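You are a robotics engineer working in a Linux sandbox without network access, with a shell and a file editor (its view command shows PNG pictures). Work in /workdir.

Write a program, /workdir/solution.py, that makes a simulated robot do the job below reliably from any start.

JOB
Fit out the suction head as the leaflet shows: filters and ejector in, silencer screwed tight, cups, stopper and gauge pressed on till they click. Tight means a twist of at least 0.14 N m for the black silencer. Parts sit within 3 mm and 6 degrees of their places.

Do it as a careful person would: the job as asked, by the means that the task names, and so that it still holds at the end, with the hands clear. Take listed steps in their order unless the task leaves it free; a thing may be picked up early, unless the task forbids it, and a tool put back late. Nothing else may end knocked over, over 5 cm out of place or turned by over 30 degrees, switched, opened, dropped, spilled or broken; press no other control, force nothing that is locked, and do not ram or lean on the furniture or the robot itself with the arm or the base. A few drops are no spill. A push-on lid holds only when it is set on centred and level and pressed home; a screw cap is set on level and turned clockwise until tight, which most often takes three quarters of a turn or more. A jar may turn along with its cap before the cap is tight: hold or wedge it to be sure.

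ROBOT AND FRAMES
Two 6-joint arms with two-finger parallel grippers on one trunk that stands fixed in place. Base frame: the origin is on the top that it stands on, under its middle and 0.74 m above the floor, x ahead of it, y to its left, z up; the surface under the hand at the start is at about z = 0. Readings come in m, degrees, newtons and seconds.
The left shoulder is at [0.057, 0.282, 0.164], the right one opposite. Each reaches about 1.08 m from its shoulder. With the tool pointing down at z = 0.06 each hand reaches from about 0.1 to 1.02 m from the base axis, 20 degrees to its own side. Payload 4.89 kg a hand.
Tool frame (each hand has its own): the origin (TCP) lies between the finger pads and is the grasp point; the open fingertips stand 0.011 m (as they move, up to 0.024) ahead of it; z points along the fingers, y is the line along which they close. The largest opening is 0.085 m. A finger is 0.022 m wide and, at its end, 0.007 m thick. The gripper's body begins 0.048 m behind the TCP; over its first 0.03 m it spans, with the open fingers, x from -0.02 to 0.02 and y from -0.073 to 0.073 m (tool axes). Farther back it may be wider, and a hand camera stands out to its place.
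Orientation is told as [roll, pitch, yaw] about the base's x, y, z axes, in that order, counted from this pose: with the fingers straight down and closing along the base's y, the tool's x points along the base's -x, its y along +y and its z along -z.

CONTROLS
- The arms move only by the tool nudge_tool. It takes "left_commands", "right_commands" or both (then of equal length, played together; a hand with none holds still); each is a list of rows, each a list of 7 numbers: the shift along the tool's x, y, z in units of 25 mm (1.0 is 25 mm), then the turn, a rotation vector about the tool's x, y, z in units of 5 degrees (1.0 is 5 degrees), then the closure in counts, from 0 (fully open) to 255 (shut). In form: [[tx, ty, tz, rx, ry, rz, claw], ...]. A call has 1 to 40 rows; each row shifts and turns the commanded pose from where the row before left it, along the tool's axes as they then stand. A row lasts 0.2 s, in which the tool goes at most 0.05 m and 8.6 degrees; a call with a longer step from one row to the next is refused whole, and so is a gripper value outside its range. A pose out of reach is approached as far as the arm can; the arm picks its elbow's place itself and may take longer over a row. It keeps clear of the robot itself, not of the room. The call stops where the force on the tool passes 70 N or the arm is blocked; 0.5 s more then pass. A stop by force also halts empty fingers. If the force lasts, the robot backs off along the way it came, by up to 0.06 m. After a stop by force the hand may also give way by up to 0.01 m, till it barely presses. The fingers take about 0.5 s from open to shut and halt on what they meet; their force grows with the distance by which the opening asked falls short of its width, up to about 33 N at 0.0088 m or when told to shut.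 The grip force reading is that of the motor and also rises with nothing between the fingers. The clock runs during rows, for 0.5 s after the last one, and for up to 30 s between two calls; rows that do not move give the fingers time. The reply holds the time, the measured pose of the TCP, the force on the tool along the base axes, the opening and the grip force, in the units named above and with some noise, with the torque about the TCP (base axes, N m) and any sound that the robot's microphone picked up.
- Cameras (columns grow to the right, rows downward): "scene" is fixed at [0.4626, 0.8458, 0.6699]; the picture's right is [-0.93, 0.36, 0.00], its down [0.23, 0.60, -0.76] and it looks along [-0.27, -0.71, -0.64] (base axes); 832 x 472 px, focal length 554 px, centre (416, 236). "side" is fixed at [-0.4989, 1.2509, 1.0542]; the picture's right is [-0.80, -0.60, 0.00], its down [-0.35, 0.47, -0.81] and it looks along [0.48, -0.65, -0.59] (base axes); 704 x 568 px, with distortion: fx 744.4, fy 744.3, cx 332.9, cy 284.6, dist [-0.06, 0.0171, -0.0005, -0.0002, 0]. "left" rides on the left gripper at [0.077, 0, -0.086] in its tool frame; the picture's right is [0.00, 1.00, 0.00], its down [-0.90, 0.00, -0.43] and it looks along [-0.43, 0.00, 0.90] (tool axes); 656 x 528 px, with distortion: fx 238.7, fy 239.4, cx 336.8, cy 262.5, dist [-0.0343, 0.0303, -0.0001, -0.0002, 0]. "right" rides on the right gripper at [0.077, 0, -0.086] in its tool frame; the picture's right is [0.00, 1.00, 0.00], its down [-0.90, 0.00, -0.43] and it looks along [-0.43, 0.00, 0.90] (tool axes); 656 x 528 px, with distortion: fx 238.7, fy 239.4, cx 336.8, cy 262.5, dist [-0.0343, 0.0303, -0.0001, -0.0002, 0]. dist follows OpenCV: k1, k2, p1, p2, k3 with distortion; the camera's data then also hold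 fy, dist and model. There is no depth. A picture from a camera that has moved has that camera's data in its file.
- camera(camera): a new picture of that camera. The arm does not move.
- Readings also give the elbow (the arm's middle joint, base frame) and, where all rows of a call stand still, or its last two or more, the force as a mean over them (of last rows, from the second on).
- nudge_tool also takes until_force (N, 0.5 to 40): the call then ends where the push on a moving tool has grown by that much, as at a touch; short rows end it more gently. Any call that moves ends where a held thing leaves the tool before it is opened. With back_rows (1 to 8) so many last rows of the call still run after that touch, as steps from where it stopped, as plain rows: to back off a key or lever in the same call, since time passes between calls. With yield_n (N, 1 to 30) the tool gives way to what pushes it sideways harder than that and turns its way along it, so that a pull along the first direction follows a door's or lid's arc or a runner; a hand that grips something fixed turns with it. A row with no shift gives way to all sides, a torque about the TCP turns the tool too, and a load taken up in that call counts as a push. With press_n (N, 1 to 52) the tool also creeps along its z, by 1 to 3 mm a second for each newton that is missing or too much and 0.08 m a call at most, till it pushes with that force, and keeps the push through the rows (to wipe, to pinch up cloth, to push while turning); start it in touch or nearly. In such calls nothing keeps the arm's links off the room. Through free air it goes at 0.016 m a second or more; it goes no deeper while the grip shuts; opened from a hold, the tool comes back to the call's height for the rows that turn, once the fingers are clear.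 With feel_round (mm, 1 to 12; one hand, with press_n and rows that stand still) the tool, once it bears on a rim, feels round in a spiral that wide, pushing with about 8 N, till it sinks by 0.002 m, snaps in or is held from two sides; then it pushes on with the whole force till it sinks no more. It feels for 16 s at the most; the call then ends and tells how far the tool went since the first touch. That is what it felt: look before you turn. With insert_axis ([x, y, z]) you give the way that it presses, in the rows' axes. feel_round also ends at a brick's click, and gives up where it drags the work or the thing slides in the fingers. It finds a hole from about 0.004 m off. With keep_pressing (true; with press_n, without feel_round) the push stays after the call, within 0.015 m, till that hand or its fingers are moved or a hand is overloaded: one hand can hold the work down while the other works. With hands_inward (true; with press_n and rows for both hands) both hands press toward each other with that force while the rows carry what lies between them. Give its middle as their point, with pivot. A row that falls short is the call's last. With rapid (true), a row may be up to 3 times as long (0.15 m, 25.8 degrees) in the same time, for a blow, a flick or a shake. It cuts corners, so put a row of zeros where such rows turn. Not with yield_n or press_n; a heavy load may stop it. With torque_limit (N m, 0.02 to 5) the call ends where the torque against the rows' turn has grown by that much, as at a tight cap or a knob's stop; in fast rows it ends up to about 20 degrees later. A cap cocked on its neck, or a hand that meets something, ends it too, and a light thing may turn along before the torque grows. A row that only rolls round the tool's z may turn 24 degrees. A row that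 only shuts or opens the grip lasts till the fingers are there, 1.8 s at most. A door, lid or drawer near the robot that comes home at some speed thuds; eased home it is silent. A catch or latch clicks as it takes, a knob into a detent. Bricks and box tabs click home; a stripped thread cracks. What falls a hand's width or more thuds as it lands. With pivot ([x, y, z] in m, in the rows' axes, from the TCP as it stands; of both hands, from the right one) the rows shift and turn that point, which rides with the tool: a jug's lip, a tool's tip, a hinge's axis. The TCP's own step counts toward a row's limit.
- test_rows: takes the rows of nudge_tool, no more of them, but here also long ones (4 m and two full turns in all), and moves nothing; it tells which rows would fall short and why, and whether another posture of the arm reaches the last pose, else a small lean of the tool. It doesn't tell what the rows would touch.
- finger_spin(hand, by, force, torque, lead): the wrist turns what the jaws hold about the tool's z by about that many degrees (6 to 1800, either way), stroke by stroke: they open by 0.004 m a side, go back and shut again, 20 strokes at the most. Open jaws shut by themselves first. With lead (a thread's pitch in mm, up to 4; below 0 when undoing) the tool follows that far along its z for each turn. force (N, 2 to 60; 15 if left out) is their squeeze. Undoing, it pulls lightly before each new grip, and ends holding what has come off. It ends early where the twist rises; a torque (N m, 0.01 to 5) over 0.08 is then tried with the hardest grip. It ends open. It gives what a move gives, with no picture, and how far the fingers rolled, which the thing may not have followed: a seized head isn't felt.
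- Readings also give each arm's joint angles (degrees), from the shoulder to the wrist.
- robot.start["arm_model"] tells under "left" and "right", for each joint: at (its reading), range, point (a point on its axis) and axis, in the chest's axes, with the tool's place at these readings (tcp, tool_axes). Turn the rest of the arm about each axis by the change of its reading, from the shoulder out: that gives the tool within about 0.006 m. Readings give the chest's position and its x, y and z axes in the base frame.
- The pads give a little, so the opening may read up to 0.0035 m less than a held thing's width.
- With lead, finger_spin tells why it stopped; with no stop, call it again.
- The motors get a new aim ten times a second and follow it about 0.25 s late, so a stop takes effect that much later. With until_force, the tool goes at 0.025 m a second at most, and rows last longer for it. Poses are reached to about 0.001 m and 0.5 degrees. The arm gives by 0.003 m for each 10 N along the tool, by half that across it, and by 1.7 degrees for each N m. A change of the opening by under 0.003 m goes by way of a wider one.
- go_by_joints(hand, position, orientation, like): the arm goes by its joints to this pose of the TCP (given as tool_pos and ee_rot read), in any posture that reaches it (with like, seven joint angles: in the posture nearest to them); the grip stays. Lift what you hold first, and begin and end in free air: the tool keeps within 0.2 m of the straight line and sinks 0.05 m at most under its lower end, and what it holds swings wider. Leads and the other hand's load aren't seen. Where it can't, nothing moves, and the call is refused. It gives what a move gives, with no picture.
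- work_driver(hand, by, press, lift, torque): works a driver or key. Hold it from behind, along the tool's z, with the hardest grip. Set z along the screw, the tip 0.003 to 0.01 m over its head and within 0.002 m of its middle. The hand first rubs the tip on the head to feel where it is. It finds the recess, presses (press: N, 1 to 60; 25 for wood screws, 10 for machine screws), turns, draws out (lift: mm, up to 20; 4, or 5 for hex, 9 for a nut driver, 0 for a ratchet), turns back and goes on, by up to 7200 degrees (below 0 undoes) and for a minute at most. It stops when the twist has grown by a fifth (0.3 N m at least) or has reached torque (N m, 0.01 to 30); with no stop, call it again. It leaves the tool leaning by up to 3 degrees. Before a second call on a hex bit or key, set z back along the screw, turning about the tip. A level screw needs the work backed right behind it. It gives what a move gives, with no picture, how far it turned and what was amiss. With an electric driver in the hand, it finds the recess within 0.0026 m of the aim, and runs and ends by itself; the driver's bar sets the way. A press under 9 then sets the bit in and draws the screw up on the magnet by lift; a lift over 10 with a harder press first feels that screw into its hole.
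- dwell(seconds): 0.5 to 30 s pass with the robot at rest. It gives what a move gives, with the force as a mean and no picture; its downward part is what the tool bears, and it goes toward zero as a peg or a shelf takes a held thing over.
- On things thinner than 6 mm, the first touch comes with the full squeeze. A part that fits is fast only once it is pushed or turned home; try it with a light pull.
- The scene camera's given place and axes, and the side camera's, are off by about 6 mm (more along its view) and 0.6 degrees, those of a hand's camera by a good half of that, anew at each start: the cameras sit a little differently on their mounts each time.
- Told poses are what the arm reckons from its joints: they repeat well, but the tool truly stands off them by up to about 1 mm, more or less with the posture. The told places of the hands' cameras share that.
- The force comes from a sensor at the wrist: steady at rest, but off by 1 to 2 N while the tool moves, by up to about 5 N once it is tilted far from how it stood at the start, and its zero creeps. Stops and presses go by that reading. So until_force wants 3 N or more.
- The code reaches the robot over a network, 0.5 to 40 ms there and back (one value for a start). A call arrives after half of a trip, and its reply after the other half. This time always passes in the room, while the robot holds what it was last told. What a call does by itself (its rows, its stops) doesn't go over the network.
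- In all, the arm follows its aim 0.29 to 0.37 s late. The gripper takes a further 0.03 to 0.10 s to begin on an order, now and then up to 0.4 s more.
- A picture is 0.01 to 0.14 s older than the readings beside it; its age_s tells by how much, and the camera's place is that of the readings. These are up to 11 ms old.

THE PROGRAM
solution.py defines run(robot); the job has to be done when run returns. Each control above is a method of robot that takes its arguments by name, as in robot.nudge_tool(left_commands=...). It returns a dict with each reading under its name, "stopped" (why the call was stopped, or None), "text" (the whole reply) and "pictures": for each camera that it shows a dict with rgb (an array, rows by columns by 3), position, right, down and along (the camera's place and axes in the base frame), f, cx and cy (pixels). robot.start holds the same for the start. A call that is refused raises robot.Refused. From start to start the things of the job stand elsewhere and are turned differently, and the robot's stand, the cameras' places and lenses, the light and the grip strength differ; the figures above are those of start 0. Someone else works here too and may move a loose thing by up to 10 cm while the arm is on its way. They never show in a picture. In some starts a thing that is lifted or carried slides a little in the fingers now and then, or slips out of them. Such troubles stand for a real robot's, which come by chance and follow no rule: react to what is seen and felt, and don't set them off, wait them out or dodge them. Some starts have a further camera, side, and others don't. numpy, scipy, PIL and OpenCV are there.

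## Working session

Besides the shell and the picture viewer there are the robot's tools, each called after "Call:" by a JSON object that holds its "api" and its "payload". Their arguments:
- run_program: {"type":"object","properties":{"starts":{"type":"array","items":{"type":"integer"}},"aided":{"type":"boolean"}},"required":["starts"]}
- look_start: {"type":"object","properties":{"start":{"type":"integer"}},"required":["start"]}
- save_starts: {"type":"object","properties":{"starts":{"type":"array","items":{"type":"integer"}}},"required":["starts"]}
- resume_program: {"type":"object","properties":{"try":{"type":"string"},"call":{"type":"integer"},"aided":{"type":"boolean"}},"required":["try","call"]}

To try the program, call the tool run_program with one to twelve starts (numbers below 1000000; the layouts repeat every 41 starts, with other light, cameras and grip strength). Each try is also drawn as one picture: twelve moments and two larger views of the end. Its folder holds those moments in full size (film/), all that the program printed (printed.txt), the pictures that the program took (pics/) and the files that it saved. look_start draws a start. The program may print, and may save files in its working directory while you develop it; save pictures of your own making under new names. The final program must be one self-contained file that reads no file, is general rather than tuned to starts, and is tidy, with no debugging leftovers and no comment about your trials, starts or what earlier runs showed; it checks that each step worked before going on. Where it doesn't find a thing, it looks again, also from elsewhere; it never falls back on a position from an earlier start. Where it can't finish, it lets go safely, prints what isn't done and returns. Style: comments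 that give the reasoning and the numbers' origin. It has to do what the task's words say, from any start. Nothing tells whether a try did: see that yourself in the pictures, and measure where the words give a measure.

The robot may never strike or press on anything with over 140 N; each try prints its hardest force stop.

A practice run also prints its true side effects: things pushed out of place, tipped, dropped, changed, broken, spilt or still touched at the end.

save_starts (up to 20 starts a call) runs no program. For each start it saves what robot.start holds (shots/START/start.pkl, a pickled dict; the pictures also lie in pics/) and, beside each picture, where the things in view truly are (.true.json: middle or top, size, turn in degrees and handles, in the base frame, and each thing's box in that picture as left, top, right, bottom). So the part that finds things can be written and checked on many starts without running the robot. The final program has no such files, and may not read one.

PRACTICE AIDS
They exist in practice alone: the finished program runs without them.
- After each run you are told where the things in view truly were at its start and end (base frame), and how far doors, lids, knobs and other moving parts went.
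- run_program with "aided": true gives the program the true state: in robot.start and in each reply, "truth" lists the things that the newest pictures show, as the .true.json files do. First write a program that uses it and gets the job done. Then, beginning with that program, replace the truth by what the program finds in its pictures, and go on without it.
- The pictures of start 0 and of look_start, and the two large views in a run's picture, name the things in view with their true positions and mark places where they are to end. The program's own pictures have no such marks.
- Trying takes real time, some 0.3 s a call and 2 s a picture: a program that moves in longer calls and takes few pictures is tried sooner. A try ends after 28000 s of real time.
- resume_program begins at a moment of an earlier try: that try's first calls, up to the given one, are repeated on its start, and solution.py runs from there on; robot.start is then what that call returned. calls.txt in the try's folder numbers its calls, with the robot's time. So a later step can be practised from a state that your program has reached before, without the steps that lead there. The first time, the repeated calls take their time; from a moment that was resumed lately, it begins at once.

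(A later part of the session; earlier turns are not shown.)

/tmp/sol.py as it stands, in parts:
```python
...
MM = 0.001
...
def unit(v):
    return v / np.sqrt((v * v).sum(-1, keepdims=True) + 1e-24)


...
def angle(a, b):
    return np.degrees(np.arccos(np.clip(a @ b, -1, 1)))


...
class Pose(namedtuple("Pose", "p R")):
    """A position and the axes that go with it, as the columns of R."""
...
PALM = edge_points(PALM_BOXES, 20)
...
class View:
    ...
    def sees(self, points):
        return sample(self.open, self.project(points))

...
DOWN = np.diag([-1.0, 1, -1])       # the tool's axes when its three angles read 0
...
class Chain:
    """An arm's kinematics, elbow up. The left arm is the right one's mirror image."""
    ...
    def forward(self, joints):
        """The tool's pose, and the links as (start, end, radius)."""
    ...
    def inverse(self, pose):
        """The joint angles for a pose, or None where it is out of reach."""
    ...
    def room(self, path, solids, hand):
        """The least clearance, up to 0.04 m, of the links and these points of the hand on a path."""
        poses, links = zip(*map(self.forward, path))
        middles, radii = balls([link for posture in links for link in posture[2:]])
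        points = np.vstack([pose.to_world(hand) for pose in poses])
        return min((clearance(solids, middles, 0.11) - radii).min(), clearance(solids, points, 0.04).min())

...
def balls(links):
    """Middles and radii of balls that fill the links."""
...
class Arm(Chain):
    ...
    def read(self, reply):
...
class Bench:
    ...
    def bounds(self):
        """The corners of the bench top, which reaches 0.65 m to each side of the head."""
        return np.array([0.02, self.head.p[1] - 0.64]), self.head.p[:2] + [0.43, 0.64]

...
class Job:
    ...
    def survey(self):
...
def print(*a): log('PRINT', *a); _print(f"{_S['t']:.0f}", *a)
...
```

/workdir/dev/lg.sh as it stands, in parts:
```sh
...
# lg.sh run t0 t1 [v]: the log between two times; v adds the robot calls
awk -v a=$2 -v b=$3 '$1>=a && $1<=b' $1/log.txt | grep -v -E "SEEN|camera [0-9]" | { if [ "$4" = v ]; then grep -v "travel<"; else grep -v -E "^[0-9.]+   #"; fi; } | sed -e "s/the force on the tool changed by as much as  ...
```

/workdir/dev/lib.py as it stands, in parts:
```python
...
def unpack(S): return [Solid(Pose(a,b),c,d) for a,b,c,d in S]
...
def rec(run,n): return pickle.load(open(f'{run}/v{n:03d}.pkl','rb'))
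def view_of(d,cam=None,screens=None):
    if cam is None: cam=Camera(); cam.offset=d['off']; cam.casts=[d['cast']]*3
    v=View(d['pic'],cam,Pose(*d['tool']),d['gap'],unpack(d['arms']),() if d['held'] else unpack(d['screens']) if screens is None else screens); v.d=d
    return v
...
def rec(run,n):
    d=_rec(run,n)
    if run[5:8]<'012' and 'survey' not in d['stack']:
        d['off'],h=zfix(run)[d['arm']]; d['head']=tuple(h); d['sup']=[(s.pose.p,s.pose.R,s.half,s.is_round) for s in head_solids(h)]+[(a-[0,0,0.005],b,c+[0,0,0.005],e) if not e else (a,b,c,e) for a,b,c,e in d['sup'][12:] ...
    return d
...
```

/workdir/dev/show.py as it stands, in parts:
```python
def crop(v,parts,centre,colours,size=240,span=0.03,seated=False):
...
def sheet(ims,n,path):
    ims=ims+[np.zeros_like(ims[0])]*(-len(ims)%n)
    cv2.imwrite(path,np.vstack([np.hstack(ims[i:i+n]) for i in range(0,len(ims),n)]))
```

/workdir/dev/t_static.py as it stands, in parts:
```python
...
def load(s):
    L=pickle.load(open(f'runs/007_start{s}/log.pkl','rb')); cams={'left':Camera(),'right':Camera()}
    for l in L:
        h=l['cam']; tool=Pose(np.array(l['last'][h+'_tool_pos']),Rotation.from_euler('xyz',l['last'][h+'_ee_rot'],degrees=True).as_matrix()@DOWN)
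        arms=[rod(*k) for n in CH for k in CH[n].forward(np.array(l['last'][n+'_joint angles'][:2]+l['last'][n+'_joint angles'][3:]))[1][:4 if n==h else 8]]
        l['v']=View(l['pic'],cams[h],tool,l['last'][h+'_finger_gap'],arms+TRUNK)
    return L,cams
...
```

Call:
{"api": "run_program", "payload": {"starts": [3,4,9,12,15,17,8], "aided": true}}

```text
start 3: the program ran to its end; ended at 1843 s after 1201 calls; force stops 0; side effects: none; picture: runs/013_start3/film.png
truly, at the start (base frame, m): white filter middle [0.223, -0.13, 0.012], turned -86.0 degrees; white filter middle [0.109, -0.053, 0.012], turned 156.0 degrees; white filter middle [0.477, -0.291, 0.012], turned -158.0 degrees; white filter middle [0.138, -0.304, 0.012], turned 87.0 degrees; white filter middle [0.442, -0.429, 0.012], turned 141.0 degrees; white filter middle [0.351, -0.033, 0.012], turned -170.0 degrees; green ejector cartridge middle [0.456, -0.18, 0.005], turned 99.0 degrees; large suction cup middle [0.569, 0.248, 0.017], turned 164.0 degrees; small suction cup middle [0.487, 0.322, 0.017], turned -77.0 degrees; large suction cup middle [0.175, 0.099, 0.017], turned -12.0 degrees; large suction cup middle [0.217, 0.174, 0.017], turned -142.0 degrees; small suction cup middle [0.207, 0.354, 0.017], turned -66.0 degrees; large suction cup middle [0.326, 0.16, 0.017], turned 8.0 degrees; black silencer middle [0.427, 0.037, 0.019], turned 115.0 degrees; red stopper middle [0.297, -0.421, 0.013], turned 93.0 degrees; vacuum gauge middle [0.391, -0.114, 0.017], turned -35.0 degrees
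truly, at the end (base frame, m): white filter middle [0.223, -0.13, 0.012], turned -86.0 degrees; white filter middle [0.313, -0.004, 0.051], turned -112.0 degrees; white filter middle [0.257, 0.055, 0.051], turned -173.0 degrees; white filter middle [0.257, -0.004, 0.051], turned -125.0 degrees; green ejector cartridge middle [0.452, -0.091, 0.006], turned 78.0 degrees; large suction cup middle [0.569, 0.248, 0.017], turned 164.0 degrees; small suction cup middle [0.487, 0.322, 0.017], turned -77.0 degrees; large suction cup middle [0.175, 0.099, 0.017], turned -12.0 degrees; large suction cup middle [0.217, 0.174, 0.017], turned -142.0 degrees; small suction cup middle [0.207, 0.354, 0.017], turned -66.0 degrees; large suction cup middle [0.326, 0.16, 0.017], turned 8.0 degrees; black silencer middle [0.427, 0.037, 0.019], turned 115.0 degrees; red stopper middle [0.297, -0.421, 0.013], turned 93.0 degrees; vacuum gauge middle [0.391, -0.114, 0.017], turned -35.0 degrees; cup board middle [0.355, 0.275, 0.007], turned -90.0 degrees
240 Setback: there is no way to grip that filter.
304 Setback: there is no way to grip that filter.
491 Setback: there is no way to grip that filter.
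507 Setback: there is no way to grip that filter.
580 Setback: there is no way to grip that filter.
654 Setback: there is no way to grip that filter.
730 Setback: there is no way to grip that filter.
877 Setback: there is no way to grip that filter.
889 Setback: there is no way to grip that filter.
903 Setback: there is no way to grip that filter.
945 Setback: there is no way to grip that filter.
1032 Setback: there is no way to grip that filter.
1121 Setback: there is no way to grip that filter.
1153 Setback: there is no way to grip that filter.
1193 Setback: there is no way to grip that filter.
1204 Setback: there is no way to grip that filter.
1394 Setback: the fingers did not close on the filter.
1410 Setback: there is no way to grip that filter.
1496 Setback: there is no way to grip that filter.
1843 Setback: there is no place to look from.
1843 Setback: there is no place to look from.
1843 Setback: there is no place to look from.
1843 Setback: there is no place to look from.
1843 Giving up: a filter could not be fitted.
1843 Setback: the right arm found no clear way.
1843 Not done: 1 x filter, 2 x small cup, 4 x large cup, 1 x ejector, 1 x silencer, 1 x stopper, 1 x gauge.

start 4: the program ran to its end; ended at 1380 s after 926 calls; force stops 0; side effects: none; picture: runs/013_start4/film.png
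truly, at the start (base frame, m): white filter middle [0.403, 0.078, 0.012], turned 131.0 degrees; white filter middle [0.382, -0.338, 0.012], turned 60.0 degrees; white filter middle [0.281, -0.114, 0.018], turned 1.0 degrees; white filter middle [0.18, -0.071, 0.012], turned 87.0 degrees; white filter middle [0.328, -0.199, 0.018], turned 99.0 degrees; white filter middle [0.207, -0.112, 0.006], turned -91.0 degrees; green ejector cartridge middle [0.353, -0.101, 0.024], turned 5.0 degrees; large suction cup middle [0.133, 0.175, 0.017], turned -105.0 degrees; small suction cup middle [0.172, 0.372, 0.017], turned -40.0 degrees; large suction cup middle [0.26, 0.384, 0.023], turned -17.0 degrees; large suction cup middle [0.387, 0.133, 0.017], turned 51.0 degrees; small suction cup middle [0.403, 0.247, 0.017], turned 125.0 degrees; large suction cup middle [0.37, 0.416, 0.016], turned 96.0 degrees; black silencer middle [0.364, -0.274, 0.025], turned -64.0 degrees; red stopper middle [0.374, -0.046, 0.013], turned 8.0 degrees; vacuum gauge middle [0.222, -0.359, 0.017], turned -148.0 degrees
truly, at the end (base frame, m): white filter middle [0.207, 0.154, 0.051], turned 136.0 degrees; white filter middle [0.262, 0.155, 0.051], turned 61.0 degrees; white filter middle [0.207, 0.095, 0.051], turned 102.0 degrees; white filter middle [0.263, 0.095, 0.051], turned 175.0 degrees; white filter middle [0.264, 0.214, 0.051], turned 59.0 degrees; green ejector cartridge middle [0.261, 0.038, 0.054], turned 21.0 degrees; large suction cup middle [0.263, 0.096, 0.058], turned -135.0 degrees; small suction cup middle [0.263, 0.155, 0.058], turned 94.0 degrees; large suction cup middle [0.263, 0.214, 0.058], turned -167.0 degrees; large suction cup middle [0.207, 0.214, 0.058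], turned 81.0 degrees; small suction cup middle [0.207, 0.155, 0.058], turned 95.0 degrees; large suction cup middle [0.207, 0.096, 0.058], turned 125.0 degrees; black silencer middle [0.261, 0.038, 0.06], turned -9.0 degrees; red stopper middle [0.207, 0.038, 0.051], turned 37.0 degrees; vacuum gauge middle [0.235, -0.018, 0.055], turned 61.0 degrees; parts bin middle [0.545, -0.43, 0.063], turned -90.0 degrees
130 Setback: the right arm found no clear way.
373 Setback: the right arm found no clear way.
585 Setback: the right arm found no clear way.
623 Setback: the right arm found no clear way.
670 Setback: the right arm found no clear way.
1380 Done: all parts are fitted.

start 9: the program ran to its end; ended at 1269 s after 832 calls; force stops 0; side effects: none; picture: runs/013_start9/film.png
truly, at the start (base frame, m): white filter middle [0.407, -0.364, 0.018], turned 69.0 degrees; white filter middle [0.176, -0.307, 0.012], turned -178.0 degrees; white filter middle [0.228, -0.431, 0.012], turned 65.0 degrees; white filter middle [0.31, -0.025, 0.012], turned 78.0 degrees; white filter middle [0.341, 0.025, 0.012], turned 96.0 degrees; white filter middle [0.399, -0.166, 0.018], turned -72.0 degrees; green ejector cartridge middle [0.091, -0.21, 0.018], turned 130.0 degrees; large suction cup middle [0.165, 0.2, 0.017], turned -129.0 degrees; small suction cup middle [0.312, 0.192, 0.012], turned -5.0 degrees; large suction cup middle [0.448, 0.312, 0.016], turned -94.0 degrees; large suction cup middle [0.344, 0.144, 0.017], turned 142.0 degrees; small suction cup middle [0.178, 0.267, 0.017], turned -41.0 degrees; large suction cup middle [0.419, 0.055, 0.017], turned -70.0 degrees; black silencer middle [0.216, -0.274, 0.014], turned -94.0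 degrees; red stopper middle [0.426, -0.003, 0.013], turned -39.0 degrees; vacuum gauge middle [0.346, -0.434, 0.017], turned 97.0 degrees
truly, at the end (base frame, m): white filter middle [0.263, 0.054, 0.051], turned 129.0 degrees; white filter middle [0.207, 0.114, 0.051], turned 109.0 degrees; white filter middle [0.263, -0.004, 0.051], turned 108.0 degrees; white filter middle [0.208, -0.004, 0.051], turned -105.0 degrees; white filter middle [0.207, 0.054, 0.051], turned -27.0 degrees; green ejector cartridge middle [0.261, -0.062, 0.054], turned -137.0 degrees; large suction cup middle [0.263, 0.114, 0.058], turned 156.0 degrees; small suction cup middle [0.207, 0.055, 0.058], turned 111.0 degrees; large suction cup middle [0.207, -0.004, 0.058], turned 40.0 degrees; large suction cup middle [0.263, -0.004, 0.058], turned 127.0 degrees; small suction cup middle [0.263, 0.055, 0.058], turned 169.0 degrees; large suction cup middle [0.207, 0.114, 0.058], turned -85.0 degrees; black silencer middle [0.261, -0.062, 0.06], turned 79.0 degrees; red stopper middle [0.207, -0.062, 0.051], turned -24.0 degrees; vacuum gauge middle [0.235, -0.118, 0.055], turned 158.0 degrees; parts bin middle [0.545, -0.53, 0.063], turned -90.0 degrees
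152 Setback: the right arm was stopped on its way.
1269 Done: all parts are fitted.

start 12: the program ran to its end; ended at 2548 s after 1686 calls; force stops 0; side effects: none; picture: runs/013_start12/film.png
truly, at the start (base frame, m): white filter middle [0.243, -0.341, 0.012], turned -37.0 degrees; white filter middle [0.363, 0.009, 0.012], turned 9.0 degrees; white filter middle [0.357, -0.281, 0.018], turned -51.0 degrees; white filter middle [0.399, -0.002, 0.012], turned -87.0 degrees; white filter middle [0.21, -0.304, 0.012], turned -25.0 degrees; white filter middle [0.38, 0.062, 0.012], turned -99.0 degrees; green ejector cartridge middle [0.42, 0.079, 0.018], turned 7.0 degrees; large suction cup middle [0.45, 0.013, 0.017], turned 81.0 degrees; small suction cup middle [0.36, 0.493, 0.017], turned -23.0 degrees; large suction cup middle [0.181, 0.297, 0.017], turned -32.0 degrees; large suction cup middle [0.471, 0.433, 0.017], turned -31.0 degrees; small suction cup middle [0.459, 0.18, 0.017], turned -156.0 degrees; large suction cup middle [0.251, 0.292, 0.017], turned 62.0 degrees; black silencer middle [0.489, -0.221, 0.019], turned -11.0 degrees; red stopper middle [0.421, -0.394, 0.013], turned -164.0 degrees; vacuum gauge middle [0.277, -0.114, 0.013], turned -156.0 degrees
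truly, at the end (base frame, m): white filter middle [0.313, 0.164, 0.051], turned -22.0 degrees; white filter middle [0.313, 0.046, 0.051], turned 24.0 degrees; white filter middle [0.313, 0.105, 0.051], turned -95.0 degrees; white filter middle [0.257, 0.106, 0.051], turned -58.0 degrees; white filter middle [0.257, 0.164, 0.051], turned -53.0 degrees; white filter middle [0.257, 0.046, 0.051], turned -100.0 degrees; green ejector cartridge middle [0.311, -0.012, 0.054], turned -9.0 degrees; large suction cup middle [0.313, 0.164, 0.058], turned 83.0 degrees; small suction cup middle [0.313, 0.105, 0.058], turned -99.0 degrees; large suction cup middle [0.313, 0.046, 0.058], turned -167.0 degrees; large suction cup middle [0.257, 0.164, 0.058], turned -77.0 degrees; small suction cup middle [0.257, 0.105, 0.058], turned -172.0 degrees; large suction cup middle [0.257, 0.046, 0.058], turned -74.0 degrees; black silencer middle [0.311, -0.012, 0.06], turned 23.0 degrees; red stopper middle [0.257, -0.012, 0.051], turned -58.0 degrees; vacuum gauge middle [0.277, -0.114, 0.013], turned -155.0 degrees
588 Setback: the fingers met something beside the silencer.
744 Setback: there is no way to grip that gauge.
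767 Setback: there is no way to grip that gauge.
1195 Setback: there is no way to grip that gauge.
1323 Setback: there is no way to grip that gauge.
1350 Setback: there is no way to grip that gauge.
1635 Setback: there is no way to grip that gauge.
1823 Setback: there is no way to grip that gauge.
1964 Setback: there is no way to grip that gauge.
1996 Setback: there is no way to grip that gauge.
2210 Setback: there is no way to grip that gauge.
2501 Setback: there is no way to grip that gauge.
2524 Setback: there is no way to grip that gauge.
2542 Giving up: no further gauge is to be found.
2548 Not done: 1 x gauge.

start 15: the program ran to its end; ended at 2213 s after 1416 calls; force stops 0; side effects: pressed on wally+ with the arm or base; picture: runs/013_start15/film.png
truly, at the start (base frame, m): white filter middle [0.213, 0.035, 0.012], turned -63.0 degrees; white filter middle [0.102, -0.206, 0.012], turned 120.0 degrees; white filter middle [0.468, -0.195, 0.012], turned 117.0 degrees; white filter middle [0.515, -0.263, 0.012], turned 172.0 degrees; white filter middle [0.362, -0.029, 0.009], turned 117.0 degrees; white filter middle [0.42, -0.151, 0.018], turned 104.0 degrees; green ejector cartridge middle [0.37, -0.325, 0.018], turned 107.0 degrees; large suction cup middle [0.482, 0.426, 0.017], turned -80.0 degrees; small suction cup middle [0.421, 0.303, 0.017], turned 138.0 degrees; large suction cup middle [0.259, 0.309, 0.017], turned 38.0 degrees; large suction cup middle [0.32, 0.567, 0.017], turned -16.0 degrees; small suction cup middle [0.427, 0.039, 0.017], turned -33.0 degrees; large suction cup middle [0.371, 0.202, 0.017], turned -26.0 degrees; black silencer middle [0.421, -0.018, 0.022], turned -75.0 degrees; red stopper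 middle [0.484, -0.151, 0.013], turned -6.0 degrees; vacuum gauge middle [0.182, -0.028, 0.017], turned -122.0 degrees
truly, at the end (base frame, m): white filter middle [0.213, 0.035, 0.012], turned -63.0 degrees; white filter middle [0.257, 0.146, 0.051], turned 152.0 degrees; white filter middle [0.258, 0.205, 0.051], turned -167.0 degrees; white filter middle [0.313, 0.205, 0.051], turned -66.0 degrees; white filter middle [0.257, 0.264, 0.051], turned -46.0 degrees; white filter middle [0.313, 0.145, 0.051], turned 148.0 degrees; green ejector cartridge middle [0.37, -0.325, 0.018], turned 107.0 degrees; large suction cup middle [0.482, 0.426, 0.017], turned -80.0 degrees; small suction cup middle [0.421, 0.303, 0.017], turned 138.0 degrees; large suction cup middle [0.259, 0.309, 0.017], turned 38.0 degrees; large suction cup middle [0.32, 0.567, 0.017], turned -16.0 degrees; small suction cup middle [0.427, 0.039, 0.017], turned -33.0 degrees; large suction cup middle [0.371, 0.202, 0.017], turned -26.0 degrees; black silencer middle [0.421, -0.018, 0.022], turned -75.0 degrees; red stopper middle [0.484, -0.151, 0.013], turned -6.0 degrees; vacuum gauge middle [0.182, -0.028, 0.017], turned -122.0 degrees
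418 Setback: there is no way to grip that filter.
432 Setback: there is no way to grip that filter.
445 Setback: there is no way to grip that filter.
459 Setback: there is no way to grip that filter.
510 Setback: there is no way to grip that filter.
888 Setback: there is no way to grip that filter.
998 Setback: there is no way to grip that filter.
1044 Setback: there is no way to grip that filter.
1104 Setback: there is no way to grip that filter.
1123 Setback: there is no way to grip that filter.
1164 Setback: the fingers did not close on the filter.
1185 Setback: the fingers did not close on the filter.
1196 Setback: there is no way to grip that filter.
1211 Setback: there is no way to grip that filter.
1323 Setback: there is no way to grip that filter.
1336 Setback: there is no way to grip that filter.
1782 Setback: there is no way to grip that filter.
1862 Setback: there is no way to grip that filter.
2151 Setback: there is no way to grip that filter.
2194 Setback: the fingers met something beside the filter.
2202 Setback: there is no way to grip that filter.
2208 Giving up: a filter could not be fitted.
2213 Not done: 1 x filter, 2 x small cup, 4 x large cup, 1 x ejector, 1 x silencer, 1 x stopper, 1 x gauge.

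start 17: the program ran to its end; ended at 2187 s after 1220 calls; force stops 0; side effects: none; picture: runs/013_start17/film.png
truly, at the start (base frame, m): white filter middle [0.153, -0.106, 0.012], turned 72.0 degrees; white filter middle [0.386, -0.096, 0.012], turned -49.0 degrees; white filter middle [0.427, -0.203, 0.012], turned -100.0 degrees; white filter middle [0.181, -0.313, 0.012], turned -158.0 degrees; white filter middle [0.438, -0.358, 0.018], turned -8.0 degrees; white filter middle [0.42, -0.136, 0.012], turned -128.0 degrees; green ejector cartridge middle [0.215, -0.239, 0.018], turned 77.0 degrees; large suction cup middle [0.415, 0.101, 0.016], turned -9.0 degrees; small suction cup middle [0.387, 0.048, 0.017], turned 134.0 degrees; large suction cup middle [0.351, -0.029, 0.017], turned -164.0 degrees; large suction cup middle [0.241, 0.28, 0.017], turned 34.0 degrees; small suction cup middle [0.377, -0.189, 0.017], turned 97.0 degrees; large suction cup middle [0.45, 0.046, 0.017], turned 44.0 degrees; black silencer middle [0.214, -0.408, 0.019], turned -22.0 degrees; red stopper middle [0.383, -0.322, 0.019], turned -97.0 degrees; vacuum gauge middle [0.369, -0.284, 0.024], turned 87.0 degrees
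truly, at the end (base frame, m): white filter middle [0.257, 0.064, 0.051], turned 87.0 degrees; white filter middle [0.257, 0.005, 0.051], turned -32.0 degrees; white filter middle [0.313, -0.055, 0.051], turned -70.0 degrees; white filter middle [0.257, -0.054, 0.051], turned 8.0 degrees; white filter middle [0.313, 0.005, 0.051], turned -99.0 degrees; green ejector cartridge middle [0.311, -0.112, 0.054], turned 167.0 degrees; large suction cup middle [0.257, -0.054, 0.058], turned -40.0 degrees; small suction cup middle [0.257, 0.005, 0.058], turned 165.0 degrees; large suction cup middle [0.313, -0.054, 0.058], turned 150.0 degrees; large suction cup middle [0.313, 0.064, 0.058], turned -87.0 degrees; small suction cup middle [0.313, 0.005, 0.058], turned 144.0 degrees; large suction cup middle [0.257, 0.064, 0.058], turned 29.0 degrees; black silencer middle [0.311, -0.112, 0.06], turned 100.0 degrees; red stopper middle [0.383, -0.322, 0.019], turned -97.0 degrees; vacuum gauge middle [0.368, -0.283, 0.023], turned 88.0 degrees; filter board middle [0.375, -0.34, 0.011], turned -84.0 degrees
156 Setback: the fingers did not close on the filter.
670 Setback: the fingers did not close on the filter.
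789 Setback: the fingers did not close on the filter.
796 Setback: there is no way to grip that filter.
851 Setback: the fingers did not close on the filter.
892 Setback: the fingers met something beside the filter.
1445 Setback: there is no way to grip that stopper.
1488 Setback: the fingers met something beside the stopper.
1525 Setback: there is no way to grip that stopper.
1677 Setback: there is no way to grip that stopper.
1698 Setback: there is no way to grip that stopper.
1957 Setback: there is no way to grip that stopper.
1976 Setback: there is no way to grip that stopper.
2151 Setback: there is no way to grip that stopper.
2169 Setback: there is no way to grip that stopper.
2184 Giving up: no further stopper is to be found.
2187 Not done: 1 x stopper, 1 x gauge.

start 8: the program ran to its end; ended at 847 s after 509 calls; force stops 0; side effects: none; picture: runs/013_start8/film.png
truly, at the start (base frame, m): white filter middle [0.446, 0.006, 0.012], turned 50.0 degrees; white filter middle [0.521, -0.115, 0.012], turned -140.0 degrees; white filter middle [0.382, 0.082, 0.012], turned -16.0 degrees; white filter middle [0.383, 0.014, 0.012], turned 168.0 degrees; white filter middle [0.087, 0.005, 0.012], turned -43.0 degrees; white filter middle [0.344, -0.304, 0.012], turned 73.0 degrees; green ejector cartridge middle [0.164, -0.27, 0.018], turned 80.0 degrees; large suction cup middle [0.206, 0.476, 0.017], turned -60.0 degrees; small suction cup middle [0.461, 0.305, 0.017], turned 15.0 degrees; large suction cup middle [0.417, 0.244, 0.017], turned 2.0 degrees; large suction cup middle [0.393, 0.171, 0.017], turned -26.0 degrees; small suction cup middle [0.404, 0.361, 0.023], turned -173.0 degrees; large suction cup middle [0.515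, 0.43, 0.017], turned 12.0 degrees; black silencer middle [0.121, -0.118, 0.019], turned 71.0 degrees; red stopper middle [0.405, -0.291, 0.013], turned 15.0 degrees; vacuum gauge middle [0.462, -0.118, 0.017], turned -34.0 degrees
truly, at the end (base frame, m): white filter middle [0.313, 0.145, 0.051], turned 81.0 degrees; white filter middle [0.313, 0.204, 0.051], turned -94.0 degrees; white filter middle [0.313, 0.264, 0.051], turned -16.0 degrees; white filter middle [0.257, 0.146, 0.051], turned -176.0 degrees; white filter middle [0.257, 0.264, 0.051], turned -103.0 degrees; white filter middle [0.258, 0.205, 0.051], turned 164.0 degrees; green ejector cartridge middle [0.311, 0.088, 0.054], turned -130.0 degrees; large suction cup middle [0.257, 0.264, 0.058], turned -165.0 degrees; small suction cup middle [0.313, 0.205, 0.058], turned -1.0 degrees; large suction cup middle [0.257, 0.146, 0.058], turned -27.0 degrees; large suction cup middle [0.313, 0.146, 0.058], turned -41.0 degrees; small suction cup middle [0.257, 0.205, 0.058], turned -145.0 degrees; large suction cup middle [0.313, 0.264, 0.058], turned -4.0 degrees; black silencer middle [0.311, 0.088, 0.06], turned 65.0 degrees; red stopper middle [0.257, 0.088, 0.051], turned 75.0 degrees; vacuum gauge middle [0.285, 0.032, 0.055], turned 179.0 degrees
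324 Setback: there is no way to grip that filter.
354 Setback: the fingers did not close on the filter.
364 Setback: there is no way to grip that filter.
847 Done: all parts are fitted.
```

```bash
cd /workdir; export OMP_NUM_THREADS=1; cat > dev/pv.py <<'E'
"pv.py run:x:y:z ...: the nearest pictures of a point from different sides"
exec(open('/workdir/dev/lib.py').read())
ims=[]; N=int(os.environ.get('N',4)); span=float(os.environ.get('S',0.07))
for a in sys.argv[1:]:
    run,x,y,z,*rng=a.split(':'); c=np.array([x,y,z],float)/1000; L=[]
    for n in range(*(map(int,rng) if rng else (0,120))):
        if not os.path.exists(f'runs/{run}/v{n:03d}.pkl'): break
        d=rec('runs/'+run,n); p=np.array(d['pic']['position'])
        if not d['held'] and unit(c-p)@d['pic']['along']>0.6: L.append((np.linalg.norm(c-p),n,unit(c-p)))
    took=[]
    for dist,n,way in sorted(L,key=lambda l:l[0]):
        if len(took)<N and all(angle(way,w)>22 for _,w in took):
            v=view_of(rec('runs/'+run,n))
            if v.sees(c[None])[0]>0.5: took.append((n,way)); ims.append(crop(v,[],c,[],size=280,span=span))
    ims+=[np.zeros((280,280,3),np.uint8)]*(N-len(took)); print(a,[n for n,_ in took])
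sheet(ims,N,'/tmp/a.png')
E
python dev/pv.py 013_start3:223:-130:12 013_start12:277:-114:13 013_start15:213:35:12 013_start17:378:-310:19
```

```text
013_start3:223:-130:12 [43, 44, 114, 80]
013_start12:277:-114:13 [108, 104, 107, 32]
013_start15:213:35:12 [34, 35, 72, 76]
013_start17:378:-310:19 [36, 30, 112, 111]
```

View /tmp/a.png

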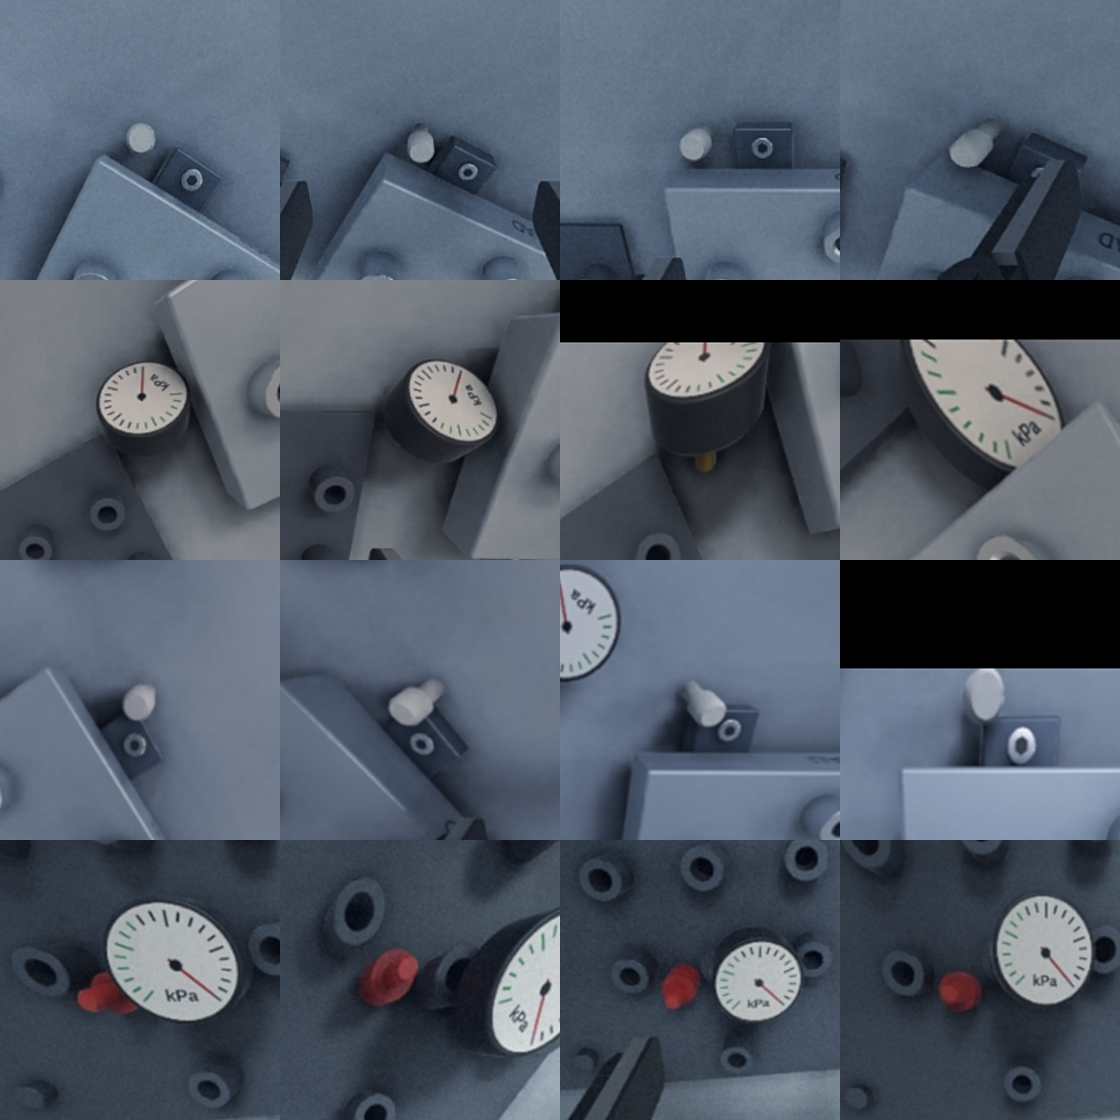

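```bash
cd /workdir; python - <<'E'
import json
d=json.load(open('shots/12/pics/000_scene.true.json')); print(type(d)); 
for t in (d if isinstance(d,list) else d['things'])[-7:]: print(t)
E
cat runs/013_start15/printed.txt | tail -3; grep -n -E "blocked|passed|F \[-?[0-9]{2}|, -?[0-9]{2}\.[0-9](, -?[0-9.]+)?\] gap" runs/013_start15/log.txt | sed -e 's/<fit_one//' | cut -c1-330 | head -20; ls runs/013_start15 | grep -v pkl
```

```text
<class 'dict'>
{'name': 'large suction cup', 'centre': [0.181, 0.297, 0.017], 'size': [0.035, 0.035, 0.033], 'yaw': -32.0, 'tilt': 0, 'foot_top_z': [0.0, 0.033], 'box': [427, 326, 452, 358]}
{'name': 'large suction cup', 'centre': [0.471, 0.433, 0.017], 'size': [0.035, 0.035, 0.033], 'yaw': -31.0, 'tilt': 0, 'foot_top_z': [0.0, 0.033], 'box': [190, 336, 219, 368]}
{'name': 'small suction cup', 'centre': [0.459, 0.18, 0.017], 'size': [0.027, 0.027, 0.033], 'yaw': -156.0, 'tilt': 0, 'foot_top_z': [0.0, 0.033], 'box': [296, 231, 314, 256]}
{'name': 'large suction cup', 'centre': [0.251, 0.292, 0.017], 'size': [0.035, 0.035, 0.033], 'yaw': 62.0, 'tilt': 0, 'foot_top_z': [0.0, 0.033], 'box': [382, 310, 407, 340]}
{'name': 'black silencer', 'centre': [0.489, -0.221, 0.019], 'size': [0.029, 0.029, 0.038], 'yaw': -11.0, 'tilt': 0, 'foot_top_z': [0.0, 0.038], 'box': [380, 113, 394, 135]}
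{'name': 'red stopper', 'centre': [0.421, -0.394, 0.013], 'size': [0.016, 0.016, 0.026], 'yaw': -164.0, 'tilt': 0, 'foot_top_z': [0.0, 0.026], 'box': [442, 89, 449, 102]}
{'name': 'vacuum gauge', 'centre': [0.277, -0.114, 0.013], 'size': [0.04, 0.04, 0.033], 'yaw': -156.0, 'tilt': 47, 'foot_top_z': [-0.017, 0.044], 'box': [460, 161, 480, 174]}
2202 Setback: there is no way to grip that filter.
2208 Giving up: a filter could not be fitted.
2213 Not done: 1 x filter, 2 x small cup, 4 x large cup, 1 x ejector, 1 x silencer, 1 x stopper, 1 x gauge.
148:227.8   #148 travel<go<pictures<look_at r n14  (112.4,-156.9,111.8) [0.1, 0.3, -77.7] F [-0.3, -0.4, -0.2] gap85.1 stopped in row 13 (right hand): the arm was blocked; the commanded pose is now the measured one {'the right forearm leant on something, up to 33 N': '', 'hardest press of base, trunk or arm so far': '32 N'} 
149:230.6   #149 feel<recover<pictures<look_at<inspect r n7 {'until_force': 20} (111.8,-145.1,134.6) [-0.4, -0.1, -77.8] F [-0.2, -0.8, -0.5] gap85.1 stopped in row 7 (right hand): the arm was blocked (forearm on something outside); the commanded pose is now t {'the right forearm leant on something, up to 71 N': '', 'hardest pre
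974:1711.1   #1105 travel<go<pictures<look_at r n16  (60.3,-215.7,82.4) [-1.8, 23.6, 113.7] F [-1.7, -0.3, -2.0] gap85.1 stopped in row 3 (right hand): the arm was blocked (forearm on something outside); the commanded pose is now t {'the right forearm leant on something, up to 195 N': '', 'hardest press of base, trunk or arm so 
975:1713.1   #1106 feel<recover<pictures<look_at<inspect r n13 {'until_force': 20} (59.5,-217.3,105.7) [-1.2, 24.1, 113.9] F [-1.2, 0.7, -1.7] gap85.1 stopped in row 8 (right hand): the arm was blocked (forearm on something outside); the commanded pose is now t {'the right forearm leant on something, up to 75 N': '', 'hardest pr
976:1714.9   #1108 travel<go<pictures<look_at r n16  (59.3,-207.0,109.9) [-0.7, 24.8, 114.2] F [-1.4, -0.3, -2.0] gap85.1 stopped in row 2 (right hand): the arm was blocked (forearm on something outside); the commanded pose is now t {'the right forearm leant on something, up to 79 N': '', 'hardest press of base, trunk or arm so 
977:1717.1   #1109 feel<recover<pictures<look_at<inspect r n8 {'until_force': 20} (59.1,-207.8,136.3) [-0.1, 25.4, 114.4] F [-1.3, 0.3, -1.7] gap85.1 stopped in row 8 (right hand): the arm was blocked (forearm on something outside); the commanded pose is now t {'the right forearm leant on something, up to 83 N': '', 'hardest pre
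calls.txt
film
film.png
log.txt
pics
printed.txt
solution.py
```

```bash
cd /workdir; for r in 3 4 8 9 12 15 17; do echo == $r; grep -E "END|CAL" runs/013_start$r/log.txt | tr '\n' ' ' | cut -c1-250; echo; grep -E "HOLD" runs/013_start$r/log.txt | awk '{print}' | grep -E "TAKEN|was err\((-?[0-9.]+,){0,2}-?([2-9]|[1-9][0-9])\.[0-9][,)]|trueT([3-9]|[1-7][0-9]) T0" | cut -c1-150; grep "SITS False" runs/013_start$r/log.txt | cut -c1-170; done
```

```text
== 3
93.6 CAL left (284.7,-4.1,0.0) -0.10 (-2.8,1.1,-4.4) [ 0.32 -0.09 -0.12] 93.6 CAL right (284.5,-4.2,0.0) 0.03 (-2.5,-2.2,0.2) [-0.22  0.4  -0.15] 1842.8 END cpu 660 

== 4
94.8 CAL left (235.2,96.2,0.0) -0.03 (5.2,-1.7,-0.5) [-0.29  0.47  0.19] 94.8 CAL right (236.0,96.2,0.0) -0.15 (3.8,0.1,0.6) [ 0.01  0.09 -0.06] 1380.4 END cpu 373 

== 8
94.7 CAL left (285.1,146.9,0.0) -0.10 (0.6,1.1,8.8) [ 0.11 -0.16 -0.16] 94.7 CAL right (285.3,147.4,0.0) -0.21 (1.6,0.8,-0.8) [ 0.33  0.03 -0.17] 847.0 END cpu 166 

== 9
96.2 CAL left (235.1,-3.7,0.0) -0.09 (0.4,2.8,-0.2) [ 0.25  0.11 -0.  ] 96.2 CAL right (236.9,-2.4,0.0) 0.05 (0.2,1.3,-7.9) [-0.28 -0.16  0.3 ] 1269.2 END cpu 252 

202.4 HOLD filter was err(0.1,0.9,-0.2) trueT6 T0 gap12.0
230.2 HOLD filter was err(1.3,2.2,0.2) trueT1 T0 gap12.4
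953.9 HOLD large cup kept f0.90 was err(0.2,-1.0,-2.5) trueT0 T0 seen err(0.3,-0.5,-0.1) T1 gap33.1
1216.5 HOLD stopper kept f0.89 was err(2.2,2.1,-0.3) trueT0 T0 seen err(2.4,2.3,-0.6) T2 gap16.1
== 12
92.5 CAL left (284.8,48.1,0.0) 0.02 (2.2,-0.0,2.6) [0.25 0.13 0.2 ] 92.5 CAL right (285.1,48.0,0.0) -0.02 (-4.6,-1.5,-2.3) [ 0.2  -0.04 -0.24] 2548.2 END cpu 787 

== 15
98.1 CAL left (284.7,145.8,0.0) -0.14 (-3.2,-1.9,-1.7) [ 0.11 -0.29 -0.07] 98.1 CAL right (284.0,146.0,0.0) -0.20 (2.2,2.7,4.7) [-0.02 -0.32 -0.02] 2213.3 END cpu 702 

== 17
99.6 CAL left (285.7,-52.9,0.0) -0.07 (-1.5,-0.9,-6.4) [0.09 0.1  0.11] 99.6 CAL right (285.0,-53.0,0.0) -0.19 (-2.6,-1.4,-2.0) [-0.3   0.17  0.2 ] 2187.1 END cpu 632 
```

```bash
cd /workdir; export OMP_NUM_THREADS=1; sed -n '143,152p;970,980p' runs/013_start15/log.txt | sed -e 's/<fit_one//' | cut -c1-200; grep -n -E "^ *(148|149|1105|1106)\b" runs/013_start15/calls.txt | cut -c1-300; grep -l "leant" runs/01*/log.txt; cat > /tmp/t.py <<'E'
exec(open('/workdir/dev/lib.py').read())
S=pickle.load(open('runs/013_start15/survey.pkl','rb')); scr=unpack(S['screens']); print(S['head'][0],[s.bounds.round(3).tolist() for s in scr[:2]])
c=Chain(-1)
for p,r in (((112.4,-156.9,111.8),[0.1, 0.3, -77.7]),((111.8,-145.1,134.6),[-0.4, -0.1, -77.8]),((60.3,-215.7,82.4),[-1.8, 23.6, 113.7]),((59.5,-217.3,105.7),[-1.2, 24.1, 113.9]),((59.3,-207.0,109.9),[-0.7, 24.8, 114.2]),((59.1,-207.8,136.3),[-0.1, 25.4, 114.4])):
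    pose=Pose(np.array(p)*MM,Rotation.from_euler('xyz',r,True).as_matrix()@DOWN); j=c.inverse(pose)
    if j is None: print('none'); continue
    L=c.forward(j)[1]; m,rr=balls(L[2:])
    print(j.round(0),'room',round(c.room([j],scr,PALM)*1000),'miny',round((m[:,1]-rr).min()*1000),[ (np.round(a*1000),np.round(b*1000)) for a,b,_ in L[3:5]])
E
python /tmp/t.py
```

```text
215.3   #142 travel<go<pictures<look_at r n10  (287.8,34.9,198.5) [0.0, 0.3, 0.2] F [-0.1, 0.2, -0.5] gap85.1   
215.3   #143 camera 36
217.1   #145 travel<go<pictures<look_at r n5  (160.5,34.5,167.2) [0.1, -0.1, 0.2] F [-0.1, 0.1, -0.2] gap85.1   
217.1   #146 camera 37
217.1 CAND filter (100.8,-205.9,12.2) T0 h0 f0.47
227.8   #148 travel<go<pictures<look_at r n14  (112.4,-156.9,111.8) [0.1, 0.3, -77.7] F [-0.3, -0.4, -0.2] gap85.1 stopped in row 13 (right hand): the arm was blocked; the commanded pose is now the me
230.6   #149 feel<recover<pictures<look_at<inspect r n7 {'until_force': 20} (111.8,-145.1,134.6) [-0.4, -0.1, -77.8] F [-0.2, -0.8, -0.5] gap85.1 stopped in row 7 (right hand): the arm was blocked (fo
232.6   #151 travel<go<pictures<look_at r n6  (190.0,-244.9,89.5) [0.2, 0.0, -90.0] F [-0.6, 0.5, 0.0] gap85.1  {'hardest press of base, trunk or arm so far': '66 N'} 
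232.6   #152 camera 38
236.4   #154 travel<go<pictures<look_at r n14  (400.7,-460.4,279.2) [0.1, 0.2, 0.2] F [-0.3, 0.0, -0.6] gap85.1  {'hardest press of base, trunk or arm so far': '66 N'} 
1707.0   #1100 camera 320
1708.7   #1102 travel<go<pictures<look_at r n4  (53.4,-249.9,38.4) [-0.1, 25.0, 119.8] F [-1.7, 0.5, -1.5] gap85.1  {'hardest press of base, trunk or arm so far': '66 N'} 
1708.7   #1103 camera 321
1708.7 CAND filter (213.5,34.8,14.7) T15 h41 f0.57
1711.1   #1105 travel<go<pictures<look_at r n16  (60.3,-215.7,82.4) [-1.8, 23.6, 113.7] F [-1.7, -0.3, -2.0] gap85.1 stopped in row 3 (right hand): the arm was blocked (forearm on something outside); 
1713.1   #1106 feel<recover<pictures<look_at<inspect r n13 {'until_force': 20} (59.5,-217.3,105.7) [-1.2, 24.1, 113.9] F [-1.2, 0.7, -1.7] gap85.1 stopped in row 8 (right hand): the arm was blocked (f
1714.9   #1108 travel<go<pictures<look_at r n16  (59.3,-207.0,109.9) [-0.7, 24.8, 114.2] F [-1.4, -0.3, -2.0] gap85.1 stopped in row 2 (right hand): the arm was blocked (forearm on something outside);
1717.1   #1109 feel<recover<pictures<look_at<inspect r n8 {'until_force': 20} (59.1,-207.8,136.3) [-0.1, 25.4, 114.4] F [-1.3, 0.3, -1.7] gap85.1 stopped in row 8 (right hand): the arm was blocked (fo
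1721.3   #1111 travel<go<pictures<look_at r n17  (400.0,-460.3,279.0) [0.3, 0.2, 0.1] F [-0.3, 0.3, -1.6] gap85.1  {'the right forearm leant on something, up to 12 N': '', 'hardest press of base, trun
1724.9   #1113 travel<go<pictures<look_at l n14  (280.7,73.3,89.1) [0.2, 0.1, 30.0] F [-0.5, -0.3, 0.4] gap85.1  {'hardest press of base, trunk or arm so far': '188 N'} 
1724.9   #1114 camera 322
148:148 227.8 s nudge_tool
149:149 230.6 s nudge_tool
1105:1105 1711.1 s nudge_tool
1106:1106 1713.1 s nudge_tool
runs/013_start15/log.txt
[0.28397409 0.1460048  0.        ] [[[0.734, -0.754, 0.0], [0.834, 1.046, 1.5]], [[-0.616, -0.774, 0.0], [0.834, -0.674, 1.5]]]
[ 49. -31. 148. 117.  90. 126.] room 40 miny -623 [(array([ -86., -585.,  527.]), array([-240., -450.,  527.])), (array([ -86., -585.,  527.]), array([ 147., -322.,  353.]))]
[ 51. -30. 143. 113.  90. 128.] room 40 miny -623 [(array([ -76., -585.,  531.]), array([-234., -455.,  531.])), (array([ -76., -585.,  531.]), array([ 153., -307.,  377.]))]
[ 72. -21. 147. 109. 107. -40.] room 40 miny -617 [(array([  12., -566.,  560.]), array([-183., -502.,  560.])), (array([  12., -566.,  560.]), array([ 112., -263.,  333.]))]
[ 72. -24. 144. 102. 107. -40.] room 39 miny -635 [(array([   6., -584.,  552.]), array([-189., -520.,  552.])), (array([   6., -584.,  552.]), array([ 112., -262.,  357.]))]
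[ 73. -22. 142. 102. 107. -39.] room 40 miny -620 [(array([  13., -569.,  559.]), array([-182., -508.,  559.])), (array([  13., -569.,  559.]), array([ 115., -246.,  361.]))]
[ 73. -24. 139.  95. 107. -39.] room 40 miny -634 [(array([   9., -583.,  553.]), array([-187., -521.,  553.])), (array([   9., -583.,  553.]), array([ 115., -244.,  388.]))]
```

```bash
cd /workdir; export OMP_NUM_THREADS=1; cat > /tmp/t.py <<'E'
import pickle,numpy as np,cv2,json,glob
ims=[]
for s,hx,hy in ((15,.285,.146),(3,.285,-.004),(17,.285,-.054),(4,.235,.096)):
    st=pickle.load(open(f'shots/{s}/start.pkl','rb')); p=st['pictures']['scene']; im=p['rgb'][...,::-1].copy()
    R=np.array([p['right'],p['down'],p['along']])
    def pr(P): q=(np.array(P)-p['position'])@R.T; return (np.array([p['cx'],p['cy']])+p['f']*q[:,:2]/q[:,2:]).astype(np.int32)
    for dy,col in ((-.82,(0,0,255)),(-.77,(0,255,0))):
        cv2.polylines(im,[pr([(-1.2,hy+dy,-.74),(hx+.45,hy+dy,-.74),(hx+.45,hy+dy,.5)])],False,col,1)
    cv2.polylines(im,[pr([(0,hy-.65,0),(hx+.44,hy-.65,0),(hx+.44,hy+.3,0)])],False,(255,0,0),1)
    ims.append(im if im.shape==(472,832,3) else cv2.resize(im,(832,472)))
cv2.imwrite('/tmp/a.png',np.vstack([np.hstack(ims[:2]),np.hstack(ims[2:])]))
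E
python /tmp/t.py
```

```text
(no output)
```

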